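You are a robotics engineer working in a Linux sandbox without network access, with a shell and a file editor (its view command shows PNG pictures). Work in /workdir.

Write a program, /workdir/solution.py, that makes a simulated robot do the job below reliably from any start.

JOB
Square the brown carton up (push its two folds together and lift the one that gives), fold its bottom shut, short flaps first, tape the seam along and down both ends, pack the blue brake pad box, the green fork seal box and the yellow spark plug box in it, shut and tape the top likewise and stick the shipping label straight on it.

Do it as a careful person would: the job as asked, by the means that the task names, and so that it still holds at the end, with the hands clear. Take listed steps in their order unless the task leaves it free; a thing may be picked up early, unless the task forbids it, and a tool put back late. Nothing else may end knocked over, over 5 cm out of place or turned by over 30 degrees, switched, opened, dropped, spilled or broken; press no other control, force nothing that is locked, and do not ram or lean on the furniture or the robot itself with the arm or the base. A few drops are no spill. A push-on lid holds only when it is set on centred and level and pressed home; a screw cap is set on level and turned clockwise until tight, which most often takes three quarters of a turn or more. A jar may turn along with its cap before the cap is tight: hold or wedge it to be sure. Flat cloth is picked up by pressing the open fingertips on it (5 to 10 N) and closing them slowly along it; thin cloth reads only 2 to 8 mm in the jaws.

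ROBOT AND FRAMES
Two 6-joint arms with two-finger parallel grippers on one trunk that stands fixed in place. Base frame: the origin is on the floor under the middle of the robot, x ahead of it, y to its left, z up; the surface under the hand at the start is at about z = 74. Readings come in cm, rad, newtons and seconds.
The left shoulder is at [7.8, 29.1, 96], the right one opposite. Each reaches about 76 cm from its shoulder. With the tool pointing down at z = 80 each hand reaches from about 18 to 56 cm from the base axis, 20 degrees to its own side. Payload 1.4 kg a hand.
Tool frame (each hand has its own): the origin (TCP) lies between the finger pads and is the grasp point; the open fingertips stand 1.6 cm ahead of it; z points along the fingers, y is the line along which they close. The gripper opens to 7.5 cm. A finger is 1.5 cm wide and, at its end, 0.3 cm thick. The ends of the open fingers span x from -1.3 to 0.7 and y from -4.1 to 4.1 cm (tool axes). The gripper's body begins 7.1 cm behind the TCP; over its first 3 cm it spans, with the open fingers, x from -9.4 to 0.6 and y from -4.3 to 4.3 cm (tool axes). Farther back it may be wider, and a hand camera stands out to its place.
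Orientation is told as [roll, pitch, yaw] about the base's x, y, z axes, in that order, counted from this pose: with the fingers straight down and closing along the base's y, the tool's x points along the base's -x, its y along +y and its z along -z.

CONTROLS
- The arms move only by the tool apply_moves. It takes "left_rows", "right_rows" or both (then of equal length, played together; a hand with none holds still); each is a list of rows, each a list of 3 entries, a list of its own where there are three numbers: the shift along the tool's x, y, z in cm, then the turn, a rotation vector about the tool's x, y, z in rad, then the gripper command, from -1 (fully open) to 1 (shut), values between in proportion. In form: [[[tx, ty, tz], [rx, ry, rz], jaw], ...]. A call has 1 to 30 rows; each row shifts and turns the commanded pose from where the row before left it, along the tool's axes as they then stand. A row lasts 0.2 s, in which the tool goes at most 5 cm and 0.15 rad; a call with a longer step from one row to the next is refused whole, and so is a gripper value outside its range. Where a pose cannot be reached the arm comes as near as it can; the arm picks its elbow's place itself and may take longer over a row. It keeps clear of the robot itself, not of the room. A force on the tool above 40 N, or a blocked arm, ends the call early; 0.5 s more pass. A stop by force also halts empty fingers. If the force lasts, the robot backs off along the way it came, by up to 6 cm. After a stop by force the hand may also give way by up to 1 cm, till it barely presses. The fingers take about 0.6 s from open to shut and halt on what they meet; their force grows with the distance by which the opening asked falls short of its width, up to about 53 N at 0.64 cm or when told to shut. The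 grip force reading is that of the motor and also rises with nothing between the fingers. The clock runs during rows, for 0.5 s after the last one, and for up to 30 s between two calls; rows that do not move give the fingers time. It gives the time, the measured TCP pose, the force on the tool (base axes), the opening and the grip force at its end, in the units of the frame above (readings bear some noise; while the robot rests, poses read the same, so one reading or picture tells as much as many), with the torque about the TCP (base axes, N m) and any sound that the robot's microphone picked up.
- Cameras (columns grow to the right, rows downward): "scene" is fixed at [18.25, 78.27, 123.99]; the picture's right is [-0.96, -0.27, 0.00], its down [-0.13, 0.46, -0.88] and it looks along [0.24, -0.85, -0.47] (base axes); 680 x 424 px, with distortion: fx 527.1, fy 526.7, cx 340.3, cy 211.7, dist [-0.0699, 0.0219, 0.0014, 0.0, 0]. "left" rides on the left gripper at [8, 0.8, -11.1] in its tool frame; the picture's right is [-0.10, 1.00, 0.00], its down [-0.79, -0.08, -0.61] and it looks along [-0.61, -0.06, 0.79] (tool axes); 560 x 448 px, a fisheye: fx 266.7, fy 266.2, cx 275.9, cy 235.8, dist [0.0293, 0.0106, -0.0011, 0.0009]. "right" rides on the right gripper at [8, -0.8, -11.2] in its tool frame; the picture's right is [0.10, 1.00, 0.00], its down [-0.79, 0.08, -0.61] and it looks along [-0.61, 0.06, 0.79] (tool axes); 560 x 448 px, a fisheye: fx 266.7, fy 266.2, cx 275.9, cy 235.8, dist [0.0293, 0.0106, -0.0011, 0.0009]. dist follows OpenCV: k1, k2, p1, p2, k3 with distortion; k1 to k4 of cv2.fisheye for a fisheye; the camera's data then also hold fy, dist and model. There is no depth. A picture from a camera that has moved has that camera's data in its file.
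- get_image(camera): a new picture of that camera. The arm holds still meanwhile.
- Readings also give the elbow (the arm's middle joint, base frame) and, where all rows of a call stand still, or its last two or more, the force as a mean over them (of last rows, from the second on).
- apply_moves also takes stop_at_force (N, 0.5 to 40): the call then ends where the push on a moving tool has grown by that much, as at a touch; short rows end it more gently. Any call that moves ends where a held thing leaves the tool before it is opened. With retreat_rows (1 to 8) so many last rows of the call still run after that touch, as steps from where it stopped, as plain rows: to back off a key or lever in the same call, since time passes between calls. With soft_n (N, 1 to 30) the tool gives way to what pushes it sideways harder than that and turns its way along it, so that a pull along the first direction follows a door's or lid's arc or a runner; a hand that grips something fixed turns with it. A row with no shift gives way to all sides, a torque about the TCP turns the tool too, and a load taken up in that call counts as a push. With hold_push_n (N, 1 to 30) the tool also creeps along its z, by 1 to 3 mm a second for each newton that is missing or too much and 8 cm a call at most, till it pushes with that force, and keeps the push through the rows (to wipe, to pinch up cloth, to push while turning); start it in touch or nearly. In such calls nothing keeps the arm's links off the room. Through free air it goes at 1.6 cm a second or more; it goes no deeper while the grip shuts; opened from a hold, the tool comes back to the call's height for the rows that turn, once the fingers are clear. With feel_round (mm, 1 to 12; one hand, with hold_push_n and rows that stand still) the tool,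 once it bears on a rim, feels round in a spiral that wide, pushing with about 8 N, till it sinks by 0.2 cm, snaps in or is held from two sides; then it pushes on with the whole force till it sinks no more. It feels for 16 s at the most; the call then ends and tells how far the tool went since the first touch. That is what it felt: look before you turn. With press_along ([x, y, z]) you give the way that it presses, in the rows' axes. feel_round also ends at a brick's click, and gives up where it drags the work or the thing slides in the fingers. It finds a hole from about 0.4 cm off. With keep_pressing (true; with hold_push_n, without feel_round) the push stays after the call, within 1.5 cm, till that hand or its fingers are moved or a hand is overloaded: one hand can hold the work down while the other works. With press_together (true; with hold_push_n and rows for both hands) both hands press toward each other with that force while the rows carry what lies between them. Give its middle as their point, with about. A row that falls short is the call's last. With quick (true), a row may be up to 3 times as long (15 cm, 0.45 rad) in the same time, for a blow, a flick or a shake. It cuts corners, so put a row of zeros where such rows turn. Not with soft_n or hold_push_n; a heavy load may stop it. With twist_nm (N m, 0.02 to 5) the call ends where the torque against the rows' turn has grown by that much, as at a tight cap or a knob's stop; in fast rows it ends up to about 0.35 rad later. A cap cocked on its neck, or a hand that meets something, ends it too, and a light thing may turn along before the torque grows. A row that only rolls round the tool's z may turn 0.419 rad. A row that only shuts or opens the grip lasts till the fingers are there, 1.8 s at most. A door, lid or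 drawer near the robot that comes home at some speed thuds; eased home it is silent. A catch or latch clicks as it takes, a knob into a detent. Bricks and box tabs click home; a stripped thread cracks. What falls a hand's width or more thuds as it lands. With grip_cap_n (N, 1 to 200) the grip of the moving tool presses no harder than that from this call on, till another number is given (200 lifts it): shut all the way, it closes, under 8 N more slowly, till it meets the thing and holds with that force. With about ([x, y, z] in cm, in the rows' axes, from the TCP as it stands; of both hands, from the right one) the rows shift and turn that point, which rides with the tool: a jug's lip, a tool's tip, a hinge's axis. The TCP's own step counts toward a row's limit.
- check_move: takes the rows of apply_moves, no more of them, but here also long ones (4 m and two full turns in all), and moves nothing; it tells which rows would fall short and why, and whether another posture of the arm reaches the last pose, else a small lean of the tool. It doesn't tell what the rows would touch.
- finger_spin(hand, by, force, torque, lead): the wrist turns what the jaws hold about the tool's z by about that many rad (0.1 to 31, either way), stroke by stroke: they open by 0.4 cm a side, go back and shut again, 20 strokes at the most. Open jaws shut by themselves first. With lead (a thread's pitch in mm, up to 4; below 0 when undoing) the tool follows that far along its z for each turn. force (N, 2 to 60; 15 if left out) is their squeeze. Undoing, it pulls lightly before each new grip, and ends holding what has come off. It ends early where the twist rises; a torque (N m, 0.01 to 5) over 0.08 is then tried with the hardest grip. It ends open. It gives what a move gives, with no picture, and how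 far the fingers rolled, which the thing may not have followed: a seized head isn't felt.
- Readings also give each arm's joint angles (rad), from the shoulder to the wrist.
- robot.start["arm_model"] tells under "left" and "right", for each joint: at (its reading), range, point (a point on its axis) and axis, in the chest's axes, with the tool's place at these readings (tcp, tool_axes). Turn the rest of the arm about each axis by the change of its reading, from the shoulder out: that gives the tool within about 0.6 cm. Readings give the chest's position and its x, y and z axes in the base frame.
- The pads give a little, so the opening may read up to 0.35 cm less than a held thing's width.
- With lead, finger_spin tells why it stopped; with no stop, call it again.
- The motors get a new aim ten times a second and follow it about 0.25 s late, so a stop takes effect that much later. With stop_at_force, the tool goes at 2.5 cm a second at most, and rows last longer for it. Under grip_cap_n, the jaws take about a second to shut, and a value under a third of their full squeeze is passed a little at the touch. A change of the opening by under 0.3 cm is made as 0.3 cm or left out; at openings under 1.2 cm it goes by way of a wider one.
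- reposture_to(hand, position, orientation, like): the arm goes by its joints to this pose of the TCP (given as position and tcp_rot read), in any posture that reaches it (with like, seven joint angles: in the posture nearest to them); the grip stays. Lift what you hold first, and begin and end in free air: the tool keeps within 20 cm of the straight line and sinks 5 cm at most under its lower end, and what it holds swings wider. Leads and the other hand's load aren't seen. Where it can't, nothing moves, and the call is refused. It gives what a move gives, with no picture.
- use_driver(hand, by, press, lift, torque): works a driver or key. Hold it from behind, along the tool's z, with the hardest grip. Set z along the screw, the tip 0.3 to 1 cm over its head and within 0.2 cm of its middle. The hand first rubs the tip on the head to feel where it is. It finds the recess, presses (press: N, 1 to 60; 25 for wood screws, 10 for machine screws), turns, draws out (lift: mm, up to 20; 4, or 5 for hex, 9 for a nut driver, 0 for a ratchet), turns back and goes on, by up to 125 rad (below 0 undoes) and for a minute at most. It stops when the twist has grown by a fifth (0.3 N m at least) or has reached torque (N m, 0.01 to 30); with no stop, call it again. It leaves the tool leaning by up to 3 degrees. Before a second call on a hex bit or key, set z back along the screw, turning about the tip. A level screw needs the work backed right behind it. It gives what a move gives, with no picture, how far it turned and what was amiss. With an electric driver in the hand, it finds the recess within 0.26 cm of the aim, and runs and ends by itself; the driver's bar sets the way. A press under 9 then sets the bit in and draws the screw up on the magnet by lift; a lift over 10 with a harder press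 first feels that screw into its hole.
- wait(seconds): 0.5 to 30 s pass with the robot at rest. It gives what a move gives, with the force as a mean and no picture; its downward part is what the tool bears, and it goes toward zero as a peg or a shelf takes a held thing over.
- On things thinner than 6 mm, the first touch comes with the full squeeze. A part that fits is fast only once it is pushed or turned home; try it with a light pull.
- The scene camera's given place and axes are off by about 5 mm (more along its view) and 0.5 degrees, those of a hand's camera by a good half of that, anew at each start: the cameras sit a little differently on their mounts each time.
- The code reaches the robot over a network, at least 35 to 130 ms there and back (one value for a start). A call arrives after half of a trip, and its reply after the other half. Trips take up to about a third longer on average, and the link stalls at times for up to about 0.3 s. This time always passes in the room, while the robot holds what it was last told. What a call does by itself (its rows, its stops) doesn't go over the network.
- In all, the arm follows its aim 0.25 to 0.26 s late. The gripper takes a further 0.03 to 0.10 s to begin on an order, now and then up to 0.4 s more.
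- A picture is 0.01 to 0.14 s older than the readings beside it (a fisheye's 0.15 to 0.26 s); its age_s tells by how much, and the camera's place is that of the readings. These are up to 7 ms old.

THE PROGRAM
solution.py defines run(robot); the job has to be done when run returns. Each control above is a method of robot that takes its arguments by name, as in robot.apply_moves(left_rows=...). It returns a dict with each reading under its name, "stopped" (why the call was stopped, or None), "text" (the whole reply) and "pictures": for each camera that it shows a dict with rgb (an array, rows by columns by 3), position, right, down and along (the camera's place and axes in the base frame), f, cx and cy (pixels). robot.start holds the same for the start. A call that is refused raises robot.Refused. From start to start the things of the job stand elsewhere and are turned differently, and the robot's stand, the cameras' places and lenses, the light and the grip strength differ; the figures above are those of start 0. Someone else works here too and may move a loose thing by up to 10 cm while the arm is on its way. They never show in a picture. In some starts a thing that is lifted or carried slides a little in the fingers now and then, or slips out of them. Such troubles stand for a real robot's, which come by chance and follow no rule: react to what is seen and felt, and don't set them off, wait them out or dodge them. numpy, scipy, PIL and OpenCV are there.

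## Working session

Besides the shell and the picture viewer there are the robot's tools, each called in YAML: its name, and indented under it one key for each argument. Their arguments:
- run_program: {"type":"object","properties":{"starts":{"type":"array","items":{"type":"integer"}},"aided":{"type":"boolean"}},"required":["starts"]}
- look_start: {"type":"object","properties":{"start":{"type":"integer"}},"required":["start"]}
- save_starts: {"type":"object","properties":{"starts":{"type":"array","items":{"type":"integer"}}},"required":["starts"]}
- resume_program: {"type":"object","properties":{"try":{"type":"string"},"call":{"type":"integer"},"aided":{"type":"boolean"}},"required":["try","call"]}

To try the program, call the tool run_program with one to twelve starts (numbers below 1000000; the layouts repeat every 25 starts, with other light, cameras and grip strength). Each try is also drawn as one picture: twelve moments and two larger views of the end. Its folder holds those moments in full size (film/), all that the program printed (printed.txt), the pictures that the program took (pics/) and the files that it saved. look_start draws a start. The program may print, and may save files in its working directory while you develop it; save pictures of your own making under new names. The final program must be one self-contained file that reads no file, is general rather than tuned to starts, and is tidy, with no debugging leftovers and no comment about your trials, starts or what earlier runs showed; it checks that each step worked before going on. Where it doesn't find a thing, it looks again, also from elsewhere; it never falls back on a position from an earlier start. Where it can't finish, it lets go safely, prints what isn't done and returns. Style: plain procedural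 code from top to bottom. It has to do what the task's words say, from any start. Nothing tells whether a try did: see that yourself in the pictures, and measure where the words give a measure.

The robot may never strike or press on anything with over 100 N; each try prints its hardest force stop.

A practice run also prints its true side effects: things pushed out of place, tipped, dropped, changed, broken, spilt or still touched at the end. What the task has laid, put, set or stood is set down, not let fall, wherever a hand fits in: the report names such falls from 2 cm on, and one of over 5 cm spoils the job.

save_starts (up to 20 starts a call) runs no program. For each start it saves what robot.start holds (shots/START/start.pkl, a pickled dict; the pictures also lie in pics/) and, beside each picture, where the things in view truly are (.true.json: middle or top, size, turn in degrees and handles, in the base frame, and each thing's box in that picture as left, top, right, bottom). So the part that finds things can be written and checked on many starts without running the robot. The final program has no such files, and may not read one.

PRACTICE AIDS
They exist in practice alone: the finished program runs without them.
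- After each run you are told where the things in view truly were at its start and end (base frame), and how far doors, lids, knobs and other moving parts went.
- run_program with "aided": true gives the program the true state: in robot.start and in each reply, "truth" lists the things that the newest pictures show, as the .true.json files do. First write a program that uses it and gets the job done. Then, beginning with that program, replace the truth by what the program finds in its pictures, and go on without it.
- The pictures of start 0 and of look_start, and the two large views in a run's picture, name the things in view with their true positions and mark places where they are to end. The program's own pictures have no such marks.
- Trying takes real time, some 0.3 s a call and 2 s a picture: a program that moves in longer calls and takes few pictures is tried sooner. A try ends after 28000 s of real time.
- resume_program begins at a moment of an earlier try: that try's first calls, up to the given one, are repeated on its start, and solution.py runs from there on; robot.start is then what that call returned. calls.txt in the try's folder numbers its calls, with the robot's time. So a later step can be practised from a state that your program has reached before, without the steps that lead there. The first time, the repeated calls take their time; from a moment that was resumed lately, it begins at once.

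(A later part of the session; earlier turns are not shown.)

```bash
cd /workdir; cat src/c_plan.py src/c_see.py
```

```text
# ---------------------------------------------------------------- planning

ROBOT = [block((-15, 13), (-40, 40), (60, 89)), block((-8, 5), (-5, 5), (89, 170))]
SHOULDER = {"left": block((3, 9), (27, 33), (89, 98)), "right": block((3, 9), (-33, -27), (89, 98))}
PARK = {"left": (vec(27, 36, 100), tool(15, 15)), "right": (vec(27, -44, 100), tool(-25, 15))}


def filled(parts, step):
    """Points all through convex sets of points."""
    points = np.vstack([np.linspace(a, b, int(norm(b - a) / 0.7) + 2) for part in parts for i, a in enumerate(part) for b in part[:i]])
    return points[np.unique(np.round(points / step), axis=0, return_index=True)[1]]


@functools.lru_cache(None)
def skin(gap):
    """Points all over the hand, in the tool's axes."""
    parts = hand_parts((np.zeros(3), np.eye(3)), gap)
    return np.vstack([filled(parts[:2], 1.3), filled(parts[2:], 2.0), *parts])


def figure(hand, goal, gap=None):
    """Points of the hand, its load and the arm; the thickness at each; the room wanted round each; the margin to the joints' limits."""
    q, margin = solve(hand, goal)
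    knees = skeleton(hand, q)
    own = np.vstack([skin(round(max(S.gap[hand], opening(hand) * bool(S.thing[hand])) if gap is None else gap, 1)), S.held[hand]])
    arm = np.vstack([np.linspace(a, b, n) for a, b, n in zip(knees, knees[1:], (9, 2, 9, 3, 2))])
    wanted = np.r_[np.clip((1.6 - own[:, 2]) / 7, 0.25, 1.5), np.full(len(arm), 2.0)]
    wanted[len(own) - len(S.held[hand]):len(own)] = 1.0
    return np.vstack([goal[0] + own @ goal[1].T, arm]), np.r_[np.zeros(len(own)), np.full(len(arm), 4.0)], wanted, margin


def other(hand):
    return HANDS[hand == "left"]


def surroundings(*but):
    return ROBOT + [b for name, blocks in S.room.items() if name not in but for b in blocks]


def ease(hand, goal, blocks, gap=None, beside=None, touching=False):
    """How freely the arm stands at a pose: 1 or more is ample, below 0 it is out of reach or hits something."""
    points, thick, wanted, margin = figure(hand, goal, gap)
    if margin < 0.03:
        return (margin - 0.03) * 10 - 1
    keep = wanted > 0.25 if touching else wanted > 0
    points, thick, wanted = points[keep], thick[keep], wanted[keep]
    near = [b for b in blocks if norm(b[0] - goal[0]) < norm(b[2]) + 45]
    free = min(((clearance(points, near) - thick) / wanted).min(), (margin - 0.03) / 0.22,
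               (clearance(points[thick == 0], [SHOULDER[hand]]).min() - 3.5) / 2.5)
    if beside is not None:
        mine, theirs = ((np.arange(len(t)) % 2 == 0) | (t > 0) for t in (thick, beside[1]))
        gaps = cdist(points[mine], beside[0][theirs]) - thick[mine, None] - beside[1][theirs]
        free = min(free, gaps.min() / 2.5)
    return free


def choose(judge, middle, spread, tries=400, dear=0.1):
    """The numbers near middle for which the worst of the eases that judge yields is best, and that ease."""
    middle, spread, rng = np.array(middle, float), np.array(spread, float), np.random.default_rng(0)
    best, worth, worst = middle, -np.inf, None
    for k in range(tries):
        noise = spread * rng.normal(size=middle.shape) * (k > 0)
        x = middle + noise if k < tries / 3 else best + noise * 0.08 ** (k / tries) * (rng.random(middle.shape) < 0.6)
        cost, low = dear * np.mean(((x - middle) / spread) ** 2), 1.0
        for value in judge(x) if low - cost > worth else ():
            low = min(low, value)
            if low - cost <= worth:
                break
        if low - cost > worth:
            best, worth, worst = x, low - cost, low
    return best, worst


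def decide(what, judge, middle, spread, least=-0.3):
    x, worst = choose(judge, middle, spread)
    log("decide", what, x, round(float(worst), 2))
    if worst < least:
        raise Trouble(f"there is no room to {what}")
    return x


def mate(hand):
    return figure(other(hand), S.aim[other(hand)])


def plan(what, pose_at, keys, blocks_at, seeds, spread, gap=None, least=-0.2):
    """Plan how one hand or both go through pose_at(hand, numbers, t), with numbers chosen at the keys of t, the first key first.
    The search begins at each hand's seeds. Gives route(hand, t)."""
    hands, spread, blocks_at = list(seeds), np.array(spread, float), functools.lru_cache(None)(blocks_at)
    idle = mate(hands[0]) if len(hands) == 1 else None

    def judge(xs, t, who=hands):
        goals = [pose_at(h, x, t) for h, x in zip(who, xs)]
        for i, hand in enumerate(who):
            yield ease(hand, goals[i], blocks_at(t), gap, figure(who[0], goals[0], gap) if i else idle, touching=True)

    pools = [[choose(lambda x: judge([x], keys[0], [h]), seed, spread, 200)[0] for seed in seeds[h]] for h in hands]
    best = (-np.inf,)
    for first in sorted(itertools.product(*pools), key=lambda xs: -min(1, *judge(xs, keys[0])))[:4]:
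        found, low = {}, 1.0
        for t in keys:
            near = min(found, key=lambda k: abs(k - t), default=t)
            start = found.get(near, np.array(first))
            found[t], value = choose(lambda xs: itertools.chain(judge(xs, t), judge((xs + start) / 2, (t + near) / 2)), start, spread / 2, 300)
            low = min(low, value)
        best = max(best, (low, found), key=lambda b: b[0])
        if low > 0.7:
            break
    low, found = best
    log("plan", what, round(float(low), 2), *[f"{t:.0f}:{found[t].round().astype(int).tolist()}" for t in sorted(found)])
    if low < least:
        raise Trouble(f"there is no room to {what}")
    ts = sorted(found)
    return lambda hand, t: pose_at(hand, vec(*(np.interp(t, ts, c) for c in np.array([found[k][hands.index(hand)] for k in ts]).T)), t)


def leaning(x):
    """Tool axes from a tilt about x, a tilt about y and a heading."""
    return turn((x[0], x[1], 0)) @ tool(x[2])


def outward(hand, place, pitch, *more, spins=(0, 90, -90)):
    """Seeds for leaning that point a hand away from its shoulder."""
    yaw = heading(place - (6, 30 * side_of(hand), 0))
    return [vec(pitch * sin(yaw), -pitch * cos(yaw), yaw + spin, *more) for spin in spins]


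def travel(hand, goal, gap=None):
    """Go through free air to a pose, round whatever stands in the way."""
    blocks, beside = surroundings(), mate(hand)
    gaps = {None, gap}
    q0, q1 = solve(hand, S.aim[hand])[0], solve(hand, goal)[0]
    free = lambda q: min(ease(hand, calibrated(hand, q, S.cal[hand]), blocks, g, beside) for g in gaps)
    e0, e1 = free(q0), free(q1)

    def clear(a, b):
        n = int(np.abs(b - a).max() / 0.06) + 2
        for t in sorted(np.arange(1, n) / n, key=lambda t: (t * 7.3) % 1):
            q = a + (b - a) * t
            if free(q) < min(1.2, e0 - 0.05 + 3 * np.abs(q - q0).max(), e1 - 0.05 + 3 * np.abs(q - q1).max()):
                return False
        return True

    rng, trees = np.random.default_rng(0), ([[q0]], [[q1]])
    way = [q0, q1] if clear(q0, q1) else None
    for k in range(1500 * (way is None)):
        mine, theirs = trees[k % 2], trees[1 - k % 2]
        branch = mine[rng.integers(len(mine))]
        q = branch[-1] + rng.normal(size=6) * vec(0.2, 0.3, 0.25, 0.3, 0.3, 0.5) * rng.uniform(0.3, 1.6)
        if np.all((q > LIMITS[:, 0] + 0.1) & (q < LIMITS[:, 1] - 0.1)) and q[2] > CRANK + 0.3 and free(q) > 1.2 and clear(branch[-1], q):
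            mine.append(branch + [q])
            near = min(theirs, key=lambda b: norm(b[-1] - q))
            if clear(q, near[-1]):
                way = (mine[-1] + near[::-1])[::1 - 2 * (k % 2)]
                break
    if way is None:
        raise Trouble(f"the {hand} hand finds no free way")
    i = 1
    while i < len(way) - 1:
        i += 1 if not clear(way[i - 1], way[i + 1]) else 0 * len(way.pop(i))
    path = [calibrated(hand, q, S.cal[hand]) for a, b in zip(way, way[1:])
            for q in np.linspace(a, b, int(np.abs(b - a).max() / 0.075) + 3)[1:]]
    play({hand: path + [goal]}, gap=None if gap is None else {hand: gap})


def make_room(hand, *goals):
    """Park the other hand if it is in the way of these poses."""
    if min(ease(hand, goal, ROBOT, OPEN, mate(hand)) - ease(hand, goal, ROBOT, OPEN) for goal in goals) < -0.01:
        travel(other(hand), PARK[other(hand)])


def approach(hand, goal, gap=None, point=TIP):
    """Travel to a pose and come to rest there, ready to push with a point of the tool."""
    travel(hand, goal, gap)
    S.push[hand] = (np.zeros(3), point)
    settle(hand)


def let_go():
    """Stop pushing, open the hands that carry nothing, and draw both back a little."""
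    for hand in HANDS:
        try:
            p, R = pose(hand)
            move(n=4, push={hand: np.zeros(3)}, gap={} if S.thing[hand] else {hand: min(OPEN, opening(hand) + 2)}, **{hand: (p, R)})
            ways = [(p + 5 * unit(way), R) for way in (EZ, -R[:, 2], EZ - R[:, 2], EZ - EX)]
            move(v=1, **{hand: max(ways, key=lambda goal: ease(hand, goal, surroundings(), None, mate(hand)))})
        except Trouble:
            pass


def attempt(step, *args, tries=4):
    """Do a step; where it goes wrong, let go and begin it afresh."""
    for left in reversed(range(tries)):
        try:
            log("==", step.__name__, *[a for a in args if np.ndim(a) == 0] if not any(isinstance(a, tuple) for a in args) else "")
            return step(*args)
        except Trouble as trouble:
            log("TROUBLE", trouble)
            let_go()
            if not left:
                raise


def foremost(normal, R, gap=0.0):
    """The point of the fingertips that first meets a face (tool axes)."""
    corners = TIP + np.array([(x, y * (gap / 2 + 0.3), 0) for x in (-0.8, 0.8) for y in (-1, 1)])
    heights = corners @ R.T @ normal
    weights = np.exp((heights.min() - heights) / 0.15)
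    return weights @ corners / weights.sum()


def fingertips(place, normal, R, gap=0.0):
    """The pose in which the fingertips touch a face at a place."""
    return at(place, R, foremost(normal, R, gap))


# ---------------------------------------------------------------- seeing

TABLE = 74.0
CARD = vec(0.19, -0.29)     # the carton's colour: logs of red and of blue over green, beside the bench's
RED, ORANGE = -2, -38       # hues: the directions of such colours


def project(cam, points):
    c = (np.atleast_2d(points) - cam["position"]) @ cam["axes"]
    k = cam["dist"]
    if cam["fisheye"]:
        r = np.hypot(c[:, 0], c[:, 1]) + 1e-9
        t = np.arctan2(r, c[:, 2])
        g = np.minimum(t * (1 + k[0] * t**2 + k[1] * t**4 + k[2] * t**6 + k[3] * t**8), 4) / r
        x, y = c[:, 0] * g, c[:, 1] * g
    else:
        a, b = (c[:, :2] / np.maximum(c[:, 2:], 1.0)).T
        r2 = np.minimum(a * a + b * b, 1.5)
        g = 1 + k[0] * r2 + k[1] * r2**2 + k[4] * r2**3
        x, y = a * g + 2 * k[2] * a * b + k[3] * (r2 + 2 * a * a), b * g + k[2] * (r2 + 2 * b * b) + 2 * k[3] * a * b
    return np.column_stack([cam["f"] * x + cam["cx"], cam["fy"] * y + cam["cy"]])


def rays(cam, px):
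    px = np.atleast_2d(np.asarray(px, float))
    x, y = (px[:, 0] - cam["cx"]) / cam["f"], (px[:, 1] - cam["cy"]) / cam["fy"]
    k = cam["dist"]
    if cam["fisheye"]:
        t = r = np.hypot(x, y) + 1e-9
        for _ in range(8):
            t = r / (1 + k[0] * t**2 + k[1] * t**4 + k[2] * t**6 + k[3] * t**8)
        c = np.column_stack([np.sin(t) * x / r, np.sin(t) * y / r, np.cos(t)])
    else:
        a, b = x, y
        for _ in range(8):
            r2 = a * a + b * b
            g = 1 + k[0] * r2 + k[1] * r2**2 + k[4] * r2**3
            a, b = (x - 2 * k[2] * a * b - k[3] * (r2 + 2 * a * a)) / g, (y - k[2] * (r2 + 2 * b * b) - 2 * k[3] * a * b) / g
        c = unit(np.column_stack([a, b, np.ones_like(a)]))
    return c @ cam["axes"].T


def sample(image, px):
    """The image's values at pixels (any shape by 2); 0 outside it."""
    flat = np.asarray(px, np.float32).reshape(-1, 2)
    rows = np.resize(flat, (len(flat) // 1000 + 1, 1000, 2))
    return cv2.remap(image, rows, None, cv2.INTER_LINEAR).reshape(-1, *image.shape[2:])[:len(flat)].reshape(px.shape[:-1] + image.shape[2:])


def placed(cam, cal, goal=None):
    """The picture with its camera where a calibration puts it (or where it would be with the tool at goal)."""
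    p, R = goal or (calibrated(cam["name"], cam["joints"], cal) if cam["name"] in HANDS else (np.zeros(3), np.eye(3)))
    return dict(cam, position=p + R @ (cam["mount"][0] + cal[12:15]), axes=R @ turn(cal[15:18]) @ cam["mount"][1])


def develop(name, picture):
    """A picture with its camera's true place, its colours beside the bench's, and where the robot does not hide the room."""
    axes = Rotation.from_matrix(np.column_stack([picture[k] for k in ("right", "down", "along")])).as_matrix()
    p, R = reading(name) if name in HANDS else (np.zeros(3), np.eye(3))
    cam = dict(picture, name=name, fisheye=picture.get("model") == "fisheye", mount=(R.T @ (picture["position"] - p), R.T @ axes),
               joints=joints(name) if name in HANDS else None)
    cam = placed(cam, S.cal[name])
    rgb = picture["rgb"].astype(np.float32)
    free = np.ones(rgb.shape[:2], np.uint8)
    for hand in HANDS:
        own = hand == name
        parts = hand_parts(pose(hand), opening(hand))
        load = [pose(hand)[0] + S.held[hand][::len(S.held[hand]) // 60 + 1] @ pose(hand)[1].T] if S.thing[hand] and not own else []
        for part in parts[:4] if own else parts + arm_parts(hand) + load:
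            dense = (part[:, None] + (part[None] - part[:, None]) * np.linspace(0, 0.5, 4)[:, None, None, None]).reshape(-1, 3)
            dense = dense[unit(dense - cam["position"]) @ cam["axes"][:, 2] > 0.1]
            if len(dense):
                cv2.fillConvexPoly(free, cv2.convexHull(project(cam, dense).clip(-3000, 3000).astype(np.int32)), 0)
    if cam["fisheye"]:
        v, u = np.indices(free.shape)
        free[np.hypot(u - cam["cx"], v - cam["cy"]) > 1.13 * cam["f"]] = 0
    cam["free"] = cv2.erode(free, np.ones((5, 5), np.uint8), borderValue=0).astype(np.float32)
    tint = np.log((rgb[..., [0, 2]] + 10) / (rgb[..., [1]] + 10))
    grey = (rgb[..., 1] > 110) & (rgb.max(2) < 252) & (norm(tint - (0.03, -0.07), axis=2) < 0.17) & (free > 0)
    if grey.sum() > 2000:
        S.white[name] = np.median(tint[grey], axis=0)
    cam["tint"] = tint - S.white.get(name, np.zeros(2, np.float32))
    return cam


def learn_eye(cam):
    """Note how far inside the part of the picture that the hand leaves free each pixel lies."""
    inside = np.pad(cam["free"], 1).astype(np.uint8)
    room = cv2.distanceTransform(inside, cv2.DIST_L2, 3) - cv2.distanceTransform(1 - inside, cv2.DIST_L2, 3)
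    S.eye[cam["name"]] = {k: v for k, v in cam.items() if k not in ("rgb", "tint", "free")} | {"room": room[1:-1, 1:-1]}


def look(name):
    return develop(name, S.robot.get_image(camera=name)["pictures"][name])


def vantage(hand, points, turned=0.0, pitch=25.0, far=30.0):
    """A free pose from which the hand's camera sees all the points, looking outward from its shoulder or turned from that."""
    eye, middle = S.eye[hand], np.mean(points, axis=0)
    blocks, beside = surroundings(), mate(hand)

    def pose_at(x):
        R = tool(*x[:3])
        return at(middle, R, eye["mount"][0] + x[3] * unit(vec(x[4], x[5], 1)))

    def judge(x):
        cam = placed(eye, S.cal[hand], pose_at(x))
        yield np.min(sample(eye["room"], project(cam, points))) / 15 - 0.2
        yield ease(hand, pose_at(x), blocks, OPEN, beside) / 1.4

    return pose_at(choose(judge, (heading(middle - (6, 30 * side_of(hand), 0)) + turned, pitch, 0, far, 0, 0), (20, 15, 35, 6, 0.25, 0.25), 300, 0.3)[0])


def watch(hand, points, *how):
    """Go to a vantage and take a picture."""
    travel(hand, vantage(hand, points, *how), OPEN)
    stay(hand, n=1)
    return look(hand)


def likeness(cam, colour):
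    """1 where the picture has this colour, falling to 0 at the bench's grey and as far off in any other way."""
    d = cam["tint"] - np.float32(colour)
    way = unit(colour).astype(np.float32)
    return np.clip(1 - np.hypot(d @ way, 1.5 * (d @ (way[::-1] * np.float32((1, -1))))) / norm(colour), 0, 0.8).astype(np.float32) / 0.8


def hued(cam, hue, width=22):
    """1 where the picture has a strong colour of this hue."""
    a, b = cam["tint"][..., 0], cam["tint"][..., 1]
    off = np.abs(wrap(np.degrees(np.arctan2(b, a)) - hue))
    return (np.clip((width - off) / 10 + 0.5, 0, 1) * np.clip((np.hypot(a, b) - 0.15) / 0.25, 0, 1)).astype(np.float32)


def edge_samples(blocks, step):
    """Points on the blocks' edges: block number, place in half sizes, and the axis that the edge runs along."""
    out = []
    for k, (_, _, s) in enumerate(blocks):
        for i in np.flatnonzero(s > 0.6):
            for t in np.linspace(-1, 1, int(2 * s[i] / step) + 3)[1:-1]:
                out += [(k, *np.roll((t, a, b), i), i) for a in (-1, 1) for b in (-1, 1)]
    out = np.array(out)
    return out[:, 0].astype(int), out[:, 1:4], out[:, 4].astype(int)


def edge_points(blocks, samples):
    k, u, i = samples
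    c, A, s = (np.array(part) for part in zip(*blocks))
    return c[k] + np.einsum("nij,nj->ni", A[k], u * s[k]), A[k, :, i]


def outline(cam, blocks, points, tangents, hiding=()):
    """Which edge points lie on the blocks' visible outline, with their pixels and outward normals."""
    px = project(cam, points)
    n = unit((project(cam, points + 0.05 * tangents) - px)[:, ::-1] * (1, -1) + 1e-9)
    toward = points - cam["position"]
    i = np.flatnonzero((sample(cam["free"], px) > 0.9) & (unit(toward) @ cam["axes"][:, 2] > 0.2)
                       & (depth(cam["position"], unit(toward), hiding) > norm(toward, axis=1)))
    hit = [np.isfinite(depth(cam["position"], rays(cam, px[i] + k * n[i]), blocks)) for k in (-2.5, -0.08, 0.08, 2.5)]
    way = 1 * (hit[0] & hit[1] & ~hit[2] & ~hit[3]) - 1 * (~hit[0] & ~hit[1] & hit[2] & hit[3])
    i, way = i[way != 0], way[way != 0]
    return i, px[i], n[i] * way[:, None]


def find_steps(cam, field, px, n, reach):
    """How far along the normals the field falls most, and by how much."""
    s = np.arange(-reach - 3, reach + 3.01, 0.5)
    spots = px[:, None] + s[None, :, None] * n[:, None]
    along = (n[:, ::-1] * (1, -1))[:, None]
    profile = sum(sample(field, spots + k * along) for k in (-1, 0, 1)) / 3
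    fall = cv2.filter2D(profile, -1, np.float32([[1, 2, 3, 3, 2, 0, -2, -3, -3, -2, -1]]) / 11) * (sample(cam["free"], spots) > 0.9)
    fall, s = fall[:, 5:-5], s[5:-5]
    k = (fall * (1 - 0.3 * (s / reach) ** 2))[:, 1:-1].argmax(1) + 1
    a, b, c = (fall[np.arange(len(k)), k + d] for d in (-1, 0, 1))
    return s[k] + 0.5 * np.clip((c - a) / (2 * np.maximum(2 * b - a - c, 1e-6)), -1, 1), b


def fit(build, x, prior, spread, fields, reaches=(12, 12, 7, 4, 3, 3), step=1.2, hiding=()):
    """Fit build(x) = (blocks, pictures) to the outlines in the fields. Gives x, and each picture's share of outline met."""
    x, spread = np.array(x, float), np.asarray(spread, float)
    samples = edge_samples(build(x)[0], step)
    for reach in reaches:
        blocks, cams = build(x)
        points, tangents = edge_points(blocks, samples)
        found, shares = [], []
        for cam, field in zip(cams, fields):
            i, px, n = outline(cam, blocks, points, tangents, hiding)
            off, height = find_steps(cam, field, px, n, reach) if len(i) else (np.zeros(0), np.zeros(0))
            good = height > 0.25
            found.append((i[good], px[good], n[good], off[good]))
            shares.append(np.sum(good & (np.abs(off) < 1.6)) / max(len(i), 12))
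        slopes = []
        for d in np.diag(spread * 1e-3):
            blocks, cams = build(x + d)
            points = edge_points(blocks, samples)[0]
            slopes.append(np.concatenate([((project(cam, points[i]) - px) * n).sum(1) for cam, (i, px, n, _) in zip(cams, found)]) / 1e-3)
        J, off = np.array(slopes).T, np.concatenate([f[3] for f in found])
        dx, scale = np.zeros(len(x)), max(0.8, reach / 3)
        for _ in range(4):
            w = 1 / (1 + ((off - J @ dx) / scale) ** 2) ** 2 / scale**2
            dx = np.linalg.solve(J.T @ (w[:, None] * J) + np.eye(len(x)), J.T @ (w * off) + (prior - x) / spread)
        x = x + dx * spread
    return x, np.array(shares)


def plan_view(cams, fields, z, box=(15, 85, -85, 50), cell=0.5):
    """The fields seen from above on a level plane: the grid's x and y, their mean and where anything was seen."""
    X, Y = np.meshgrid(np.arange(*box[:2], cell), np.arange(*box[2:], cell), indexing="ij")
    points = np.column_stack([X.ravel(), Y.ravel(), np.full(X.size, z)])
    total, seen = np.zeros(X.size), np.zeros(X.size)
    for cam, field in zip(cams, fields):
        px = project(cam, points)
        w = sample(cam["free"], px) * (unit(points - cam["position"]) @ cam["axes"][:, 2] > 0.2)
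        total, seen = total + w * sample(field, px), seen + w
    return X, Y, (total / np.maximum(seen, 1e-3)).reshape(X.shape), seen.reshape(X.shape) > 0.5


def best_rectangle(view, size, yaws, rim=2.0):
    """Middle, heading and score (1: perfect) of the rectangle that is most like the field inside and least round it."""
    X, Y, value, seen = view
    cell, evidence = X[1, 0] - X[0, 0], np.where(seen, 2 * value - 1, 0).astype(np.float32)
    r = int((norm(size) / 2 + rim) / cell) + 1
    u, v = np.mgrid[-r:r + 1, -r:r + 1] * cell
    best = (-np.inf,)
    for yaw in yaws:
        out = np.maximum(np.abs(u * cos(yaw) + v * sin(yaw)) - size[0] / 2, np.abs(v * cos(yaw) - u * sin(yaw)) - size[1] / 2)
        kernel = 1.0 * (out < 0) - 1.0 * ((out > 0) & (out < rim))
        score = cv2.filter2D(evidence, -1, np.float32(kernel / np.abs(kernel).sum()), borderType=cv2.BORDER_CONSTANT)
        k = np.unravel_index(score.argmax(), score.shape)
        best = max(best, (score[k], X[k], Y[k], yaw))
    return vec(*best[1:]), best[0]


# ---------------------------------------------------------------- the carton

LONG, WIDE, BOARD, FLAP = 22.0, 15.0, 0.35, 7.5


def panels(place, square, bottom=(0, 0, 0, 0), top=(0, 0, 0, 0)):
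    """Blocks of the front, left, back and right wall, each followed by its bottom and its top flap.
    The carton's x runs from its bottom to its top, its y along the front wall, its z toward the back wall."""
    lean = WIDE * vec(0, -cos(square), sin(square))
    a, b = (LONG * EY - lean) / 2, (-LONG * EY - lean) / 2
    ring, out = [b, a, a + lean, b + lean, b], []
    for i in range(4):
        along = unit(ring[i + 1] - ring[i])
        inward = vec(0, -along[2], along[1])
        middle = (ring[i] + ring[i + 1] - BOARD * inward) / 2
        half, hinge = (WIDE / 2, 4.7) if i % 2 else (LONG / 2, 5.1)
        out.append((middle, np.column_stack([EX, along, inward]), vec(hinge, half, BOARD / 2)))
        for end, angle in ((-1, bottom[i]), (1, top[i])):
            u, n = end * EX * cos(angle) + inward * sin(angle), end * inward * cos(angle) - EX * sin(angle)
            out.append((middle + end * hinge * EX + u * FLAP / 2, np.column_stack([u, along, n]), vec(FLAP / 2, half - 0.3, BOARD / 2)))
    return [(place[0] + place[1] @ c, place[1] @ A, s) for c, A, s in out]


def resting(place, shape):
    """The pose lowered or raised onto the bench."""
    return shifted(place, EZ * (TABLE - min(c[2] - np.abs(A[2]) @ s for c, A, s in panels(place, *shape))))


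def lying(x, y, yaw, square):
    """The carton's pose when it lies on its front wall, whose middle is at x, y."""
    R = rot(EZ, yaw)
    return vec(x, y, TABLE + BOARD) + R @ vec(0, -cos(square), sin(square)) * WIDE / 2, R
```

```bash
cd /workdir; cat src/d_cal.py src/d_find.py
```

```text
# ---------------------------------------------------------------- calibration

ARM_SPREAD = np.r_[[0.8] * 3, [0.3] * 3, [2.5] * 6, [0.25] * 3, [0.35] * 3]


def spot_flat_carton(cams):
    """x, y and heading of the flat carton's front wall, roughly."""
    view = plan_view(cams, [likeness(cam, CARD) for cam in cams], TABLE + 0.8)
    (x, y, yaw), score = best_rectangle(view, (25, 37), range(-40, 41, 4))
    log("flat carton", x, y, yaw, round(float(score), 2))
    return vec(x - 7.5 * sin(yaw), y + 7.5 * cos(yaw), yaw) if score > 0.3 else None


def survey_poses(hand, cam, flat, count):
    """Tool poses, as unlike each other as can be, from which the hand's camera sees the whole flat carton."""
    rng = np.random.default_rng(0)
    middle, R = lying(*flat, 2)
    rim = middle + np.array([(a * 12.6, b * 18.5, 0) for a in (-1, 0, 1) for b in (-1, -0.5, 0, 0.5, 1) if max(abs(a), abs(b)) == 1]) @ R.T
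    options = []
    for _ in range(2500):
        goal = (vec(rng.uniform(26, middle[0] + 10), middle[1] + rng.uniform(-22, 22), rng.uniform(89, 103)),
                tool(rng.uniform(-60, 45) if hand == "left" else rng.uniform(-45, 60), rng.uniform(-10, 50), rng.uniform(-70, 70), rng.uniform(-40, 40)))
        q, margin = solve(hand, goal)
        if margin > 0.2 and q[2] < 2.4 and sample(cam["free"], project(placed(cam, S.cal[hand], goal), rim)).mean() > 0.8:
            options.append((q * (2, 2, 2, 1, 1, 0.6), goal))
    if len(options) < count:
        raise Trouble("the carton cannot be seen from within reach")
    chosen = [0]
    while len(chosen) < count:
        chosen.append(int(np.argmax([min(norm(q - options[k][0]) for k in chosen) for q, _ in options])))
    order, q = [], solve(hand, S.aim[hand])[0] * (2, 2, 2, 1, 1, 0.6)
    while chosen:
        k = min(chosen, key=lambda k: norm(options[k][0] - q))
        chosen.remove(k)
        q = options[k][0]
        order.append(options[k][1])
    return order


def fit_cameras(cams, flat):
    """Fit the carton's place and the errors of the cameras and of the arms that bear them. Gives the place and the shares met."""
    names = sorted({cam["name"] for cam in cams})
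    fields = [likeness(cam, CARD) for cam in cams]
    free = {name: np.arange(12 * (name == "scene"), 18) for name in names}
    ends = np.cumsum([3] + [len(free[name]) for name in names])

    def cal(x, name):
        full, k = np.zeros(18), names.index(name)
        full[free[name]] = x[ends[k]:ends[k + 1]]
        return full

    def build(x):
        return panels(lying(*x[:3], 2), 2), [placed(cam, cal(x, cam["name"])) for cam in cams]

    prior = np.concatenate([flat] + [np.zeros(6) if name == "scene" else np.r_[0, 0, 0, 0, -1.0, np.zeros(13)] for name in names])
    spread = np.concatenate([(5, 5, 5)] + [np.full(6, 0.55) if name == "scene" else ARM_SPREAD for name in names])
    x = np.concatenate([flat] + [S.cal[name][free[name]] for name in names])
    x, shares = fit(build, x, prior, spread, fields, (40, 40, 25, 15, 8, 5, 3, 3), step=1.5)
    log("calibration", x[:3], shares)
    return x[:3], {name: cal(x, name) for name in names}, shares


def calibrate():
    """Learn where the hands truly are from views of the flat carton. Gives the carton's place."""
    first = [develop(name, S.last["pictures"][name]) for name in HANDS]
    for cam in first:
        learn_eye(cam)
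    flat = spot_flat_carton(first + [develop("scene", S.last["pictures"]["scene"])])
    for attempt in range(3):
        swing(**PARK)
        if flat is None or attempt:
            flat = spot_flat_carton([look(name) for name in S.cal])
        if flat is None:
            continue
        cams = [look("scene")]
        for hand, cam in zip(HANDS, first):
            for goal in survey_poses(hand, cam, flat, 10):
                swing(**{hand: goal})
                stay(hand)
                cams.append(look(hand))
            swing(**{hand: PARK[hand]})
        flat, cal, shares = fit_cameras(cams, flat)
        if np.sum(shares[1:] < 0.6) <= 1:
            for name in cal:
                q = solve(name, S.aim[name])[0] if name in HANDS else None
                S.cal[name] = cal[name]
                if name in HANDS:
                    S.aim[name] = calibrated(name, q, cal[name])
            return flat
    raise Trouble("the flat carton was not found")


# ---------------------------------------------------------------- finding the gun, the boxes and the label

# The gun's axes: origin in its roller, x from the handle to the nose, y toward the roll, z along the roller.
GUN = [block((-15.7, -5.1), (0.6, 11.1), (-2.9, 2.9)), block((-6, 1.2), (-1.2, 3.5), (-2.9, 2.9)), block((-29.4, -15), (1.9, 4.5), (-1.6, 1.6))]
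HUB = vec(-10.4, 5.85, 2.4)
GUN_RED = [block((-29.3, -16.7), (2.15, 4.25), (-1.35, 1.35))] + [(HUB, rot(EZ, a), vec(3.7, 0.72, 0.05)) for a in np.arange(0, 180, 22.5)]
BOXES = {"blue": (133, vec(9.5, 5.0, 2.8)), "green": (-151, vec(7.5, 5.6, 2.6)), "yellow": (-85, vec(9.0, 2.6, 2.6))}
TRAY_FLOOR, LABEL_HIGH, LABEL = TABLE + 0.4, TABLE + 7.5, vec(11.4, 7.6)


def refine(cams, fields, blocks, x, z, reaches=(12, 8, 5, 3, 3), step=0.8, hiding=()):
    """x, y and heading of a thing that stands level, and the best share of its outline that a picture shows there."""
    x, shares = fit(lambda x: (carried(upright(*x, z), blocks), cams), x, vec(*x), (1.5, 1.5, 8), fields, reaches, step, hiding)
    return x, shares.max()


def around(x, y, reach):
    return x - reach, x + reach, y - reach, y + reach


def find_gun(cams, zone):
    """x, y and heading of the gun on the bench, or None."""
    fields = [hued(cam, RED, 17) for cam in cams]
    (x, y, yaw), score = best_rectangle(plan_view(cams, fields, TABLE + 3.8, zone), (13, 3), range(0, 180, 5), 1.5)
    both = [vec(*within(upright(x, y, a, 0), 22.8, -3.2, 0)[:2], a) for a in (yaw, yaw - 180)]
    hub = lambda x: within(upright(*x, TABLE + 2.9), *HUB) + 2 * np.vstack([np.eye(3), -np.eye(3)]) * (1, 1, 0)
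    x = max(both, key=lambda x: sum(sample(field, project(cam, hub(x))).sum() for cam, field in zip(cams, fields)))
    x, share = refine(cams, fields, GUN_RED, x, TABLE + 2.9, (20, 12, 8, 5, 3, 3))
    log("gun", x, round(float(score), 2), round(float(share), 2))
    return x if share > 0.45 else None


def find_tray(cams, zone):
    """The block that the tray and the boxes in it take up."""
    X, Y, value, seen = plan_view(cams, [hued(cam, ORANGE, 12) for cam in cams], TABLE + 1.2, zone)
    count, parts, stats, _ = cv2.connectedComponentsWithStats(np.uint8(seen & (value > 0.5)))
    if count < 2 or stats[1:, 4].max() < 300:
        return None
    part = parts == 1 + stats[1:, 4].argmax()
    (x, y), size, yaw = cv2.minAreaRect(np.float32(np.column_stack([X[part], Y[part]])))
    log("tray", vec(x, y, yaw), vec(*size))
    return vec(x, y, TABLE + 0.7), rot(EZ, yaw), vec(size[0] / 2 + 0.25, size[1] / 2 + 0.25, 0.7)


def find_box(cams, name, zone, floor=TRAY_FLOOR):
    """x, y and heading of a box, or None. Its top is coloured but for a white band along one side."""
    hue, size = BOXES[name]
    own = [cv2.morphologyEx(hued(cam, hue, 14 if name == "yellow" else 25), cv2.MORPH_CLOSE, np.ones((5, 5))) for cam in cams]
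    x, score = best_rectangle(plan_view(cams, own, floor + size[2], zone, 0.25), size[:2] * (1, 0.7), range(0, 180, 5), 0.8)
    fields = [np.maximum(mine, np.clip(1 - hued(cam, ORANGE, 25) - bench(cam), 0, 1)) for cam, mine in zip(cams, own)]
    x, share = refine(cams, fields, [(np.zeros(3), np.eye(3), size / 2)], x, floor + size[2] / 2, step=0.5)
    log(name, x, round(float(score), 2), round(float(share), 2))
    return x if share > 0.3 and score > 0.35 else None


def brightness(cam):
    """Each pixel's brightness beside the bench's."""
    light = cam["rgb"][..., 1].astype(np.float32)
    return light / np.percentile(light[(norm(cam["tint"], axis=2) < 0.15) & (cam["free"] > 0) & (light > 90)], 75)


def bench(cam):
    """1 where the picture is grey and no brighter than the bench."""
    light = brightness(cam)
    return np.float32(np.clip((0.25 - norm(cam["tint"], axis=2)) / 0.1, 0, 1) * np.clip(np.minimum((1.1 - light) / 0.05, (light - 0.5) / 0.2), 0, 1))


def whiteness(cam):
    light = cv2.morphologyEx(np.float32(brightness(cam) * (norm(cam["tint"], axis=2) < 0.25)), cv2.MORPH_CLOSE, np.ones((5, 5)))
    return np.clip((light - 0.5) / 0.6, 0, 1)


def find_label(cams, zone):
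    """x, y and heading of the label on its dark feeder (away from the end that overhangs), or None."""
    dark = [np.float32(np.clip((0.75 - brightness(cam)) / 0.12, 0, 1) * (norm(cam["tint"], axis=2) < 0.45)) for cam in cams]
    X, Y, value, seen = plan_view(cams, dark, LABEL_HIGH, zone)
    light = plan_view(cams, [whiteness(cam) for cam in cams], LABEL_HIGH, zone)[2]
    u, v = np.mgrid[-20:21, -20:21] * 0.5
    best = (-np.inf,)
    for yaw in range(-60, 61, 4):
        a, b = u * cos(yaw) + v * sin(yaw), np.abs(v * cos(yaw) - u * sin(yaw))
        inside, rim = (np.abs(a) < 5.2) & (b < 3.3), (a > -2.8) & (a < 7.8) & (b < 5.6) & ((a > 6.2) | (b > 4.3))
        score = np.minimum(*(cv2.filter2D(np.float32(f * seen), -1, np.float32(k / k.sum()), borderType=cv2.BORDER_CONSTANT) for f, k in ((light, inside), (value, rim))))
        k = np.unravel_index(score.argmax(), score.shape)
        best = max(best, (score[k], X[k], Y[k], yaw))
    x, share = refine(cams, [whiteness(cam) for cam in cams], [(np.zeros(3), np.eye(3), vec(*LABEL, 0.02) / 2)], best[1:], LABEL_HIGH, (8, 5, 3, 3), 0.5)
    log("label", x, round(float(best[0]), 2), round(float(share), 2))
    return x if share > 0.45 and best[0] > 0.5 else None


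# ---------------------------------------------------------------- finding the carton

def cardboard(cam):
    """1 where the picture shows the carton or tape."""
    a, b = cv2.GaussianBlur(cam["tint"], (0, 0), 1.0).transpose(2, 0, 1)
    hue, strength = np.degrees(np.arctan2(b, a)), np.hypot(a, b)
    ends = np.minimum(hue + 74, np.interp(strength, (0.45, 0.6), (-36, -46)) - hue)
    return np.float32(np.clip(ends / 8 + 0.5, 0, 1) * np.clip((strength - 0.1) / 0.2, 0, 1))


def note_carton(place, shape):
    S.place, S.shape, S.room["carton"] = place, shape, panels(place, *shape)


def with_flaps(shape, angles):
    return shape[0], shape[1], tuple(angles.get(k, a) for k, a in enumerate(shape[2]))


def find_carton(cams, place, shape, loose=(), squares=()):
    """The carton's pose and shape near the expected ones, and how well they fit (1: wholly).
    The upper flaps named in loose may stand at other angles, and the corner at any of the angles in squares."""
    fields, hiding = [cardboard(cam) for cam in cams], [b for name in ("feeder", "gun") for b in S.room.get(name, [])]

    def model(x):
        now = with_flaps((x[3], *shape[1:]), dict(zip(loose, x[4:])))
        return resting((place[0] + (x[0], x[1], 0), rot(EZ, x[2]) @ place[1]), now), now

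    views = []
    for cam, field in zip(cams, fields):
        v, u = np.nonzero(cam["free"][::9, ::9] > 0.5)
        dirs = rays(cam, 9.0 * np.column_stack([u, v]))
        keep = np.isfinite(depth(cam["position"], dirs, [(place[0], np.eye(3), vec(30, 34, 16))])) | (norm(cam["position"] - place[0]) < 45)
        keep &= np.isinf(depth(cam["position"], dirs, hiding))
        views.append((cam["position"], dirs[keep], 2 * field[9 * v, 9 * u][keep] - 1, min(1.0, 100 / max(1, np.sum(field[9 * v, 9 * u][keep])))))

    def covered(x):
        now = model(x)
        return [(values[np.isfinite(depth(origin, dirs, panels(now[0], *now[1])))], w) for origin, dirs, values, w in views]

    x = prior = vec(0, 0, 0, shape[0], *(shape[2][k] for k in loose))
    worth = lambda x: sum(values.sum() * w for values, w in covered(x)) - 0.15 * norm(x[:3] / (1, 1, 3))
    for size in (4, 2, 1):
        for i, offsets in ((3, np.array(squares) - x[3]), (1, size * np.arange(-3, 4)), (0, size * np.arange(-3, 4)), (2, 2.5 * size * np.arange(-3, 4))):
            x = max([x] + [x + d * np.eye(len(x))[i] for d in offsets], key=worth)

    def build(x):
        now, errors = model(x[:len(prior)]), x[len(prior):].reshape(-1, 3)
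        return panels(now[0], *now[1]), [dict(cam, position=cam["position"] + e) for cam, e in zip(cams, errors)]

    start = np.r_[x, np.zeros(3 * len(cams))]
    spread = np.r_[1, 1, 3, 1.5, np.full(len(loose), 6), np.repeat([0.15 if cam["name"] == "scene" else 0.05 for cam in cams], 3)]
    x, shares = fit(build, start, start, spread, fields, (18, 12, 7, 4, 3, 3), hiding=hiding)
    x = x[:len(prior)]
    inside = [np.mean(values > 0) for values, _ in covered(x) if len(values) > 15]
    log("carton", x, shares, np.array(inside), *dev_carton(*model(x)))
    return *model(x), min(np.sort(shares)[-2:].mean() / 0.7, (np.mean(inside or [0]) - 0.6) / 0.3, 1.0)


def survey(loose=(), squares=()):
    """Look at the carton with the scene's camera and with each free hand, from elsewhere if need be."""
    free = [hand for hand in HANDS if not S.thing[hand]]
    for turned, far in ((0, 32), (25, 40), (-20, 42)):
        for hand in free:
            travel(hand, vantage(hand, corners(*S.room["carton"]), turned * side_of(hand), 40, far), OPEN)
        stay(*HANDS, n=1)
        place, shape, quality = find_carton([look(name) for name in S.cal], S.place, S.shape, loose, squares)
        if quality > 0.6:
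            return note_carton(place, shape)
    raise Trouble("the carton was not found")


def confirm(limit=1.0):
    """Look at the carton from where the hands are, and give up the step if it is not where it was."""
    place, shape, quality = find_carton([look(name) for name in S.cal], S.place, S.shape)
    moved = norm(place[0] - S.place[0]) + 0.15 * norm(turn_of(place[1] @ S.place[1].T))
    if quality > 0.6:
        note_carton(place, shape)
        if moved > limit:
            raise Trouble("the carton has moved")
```

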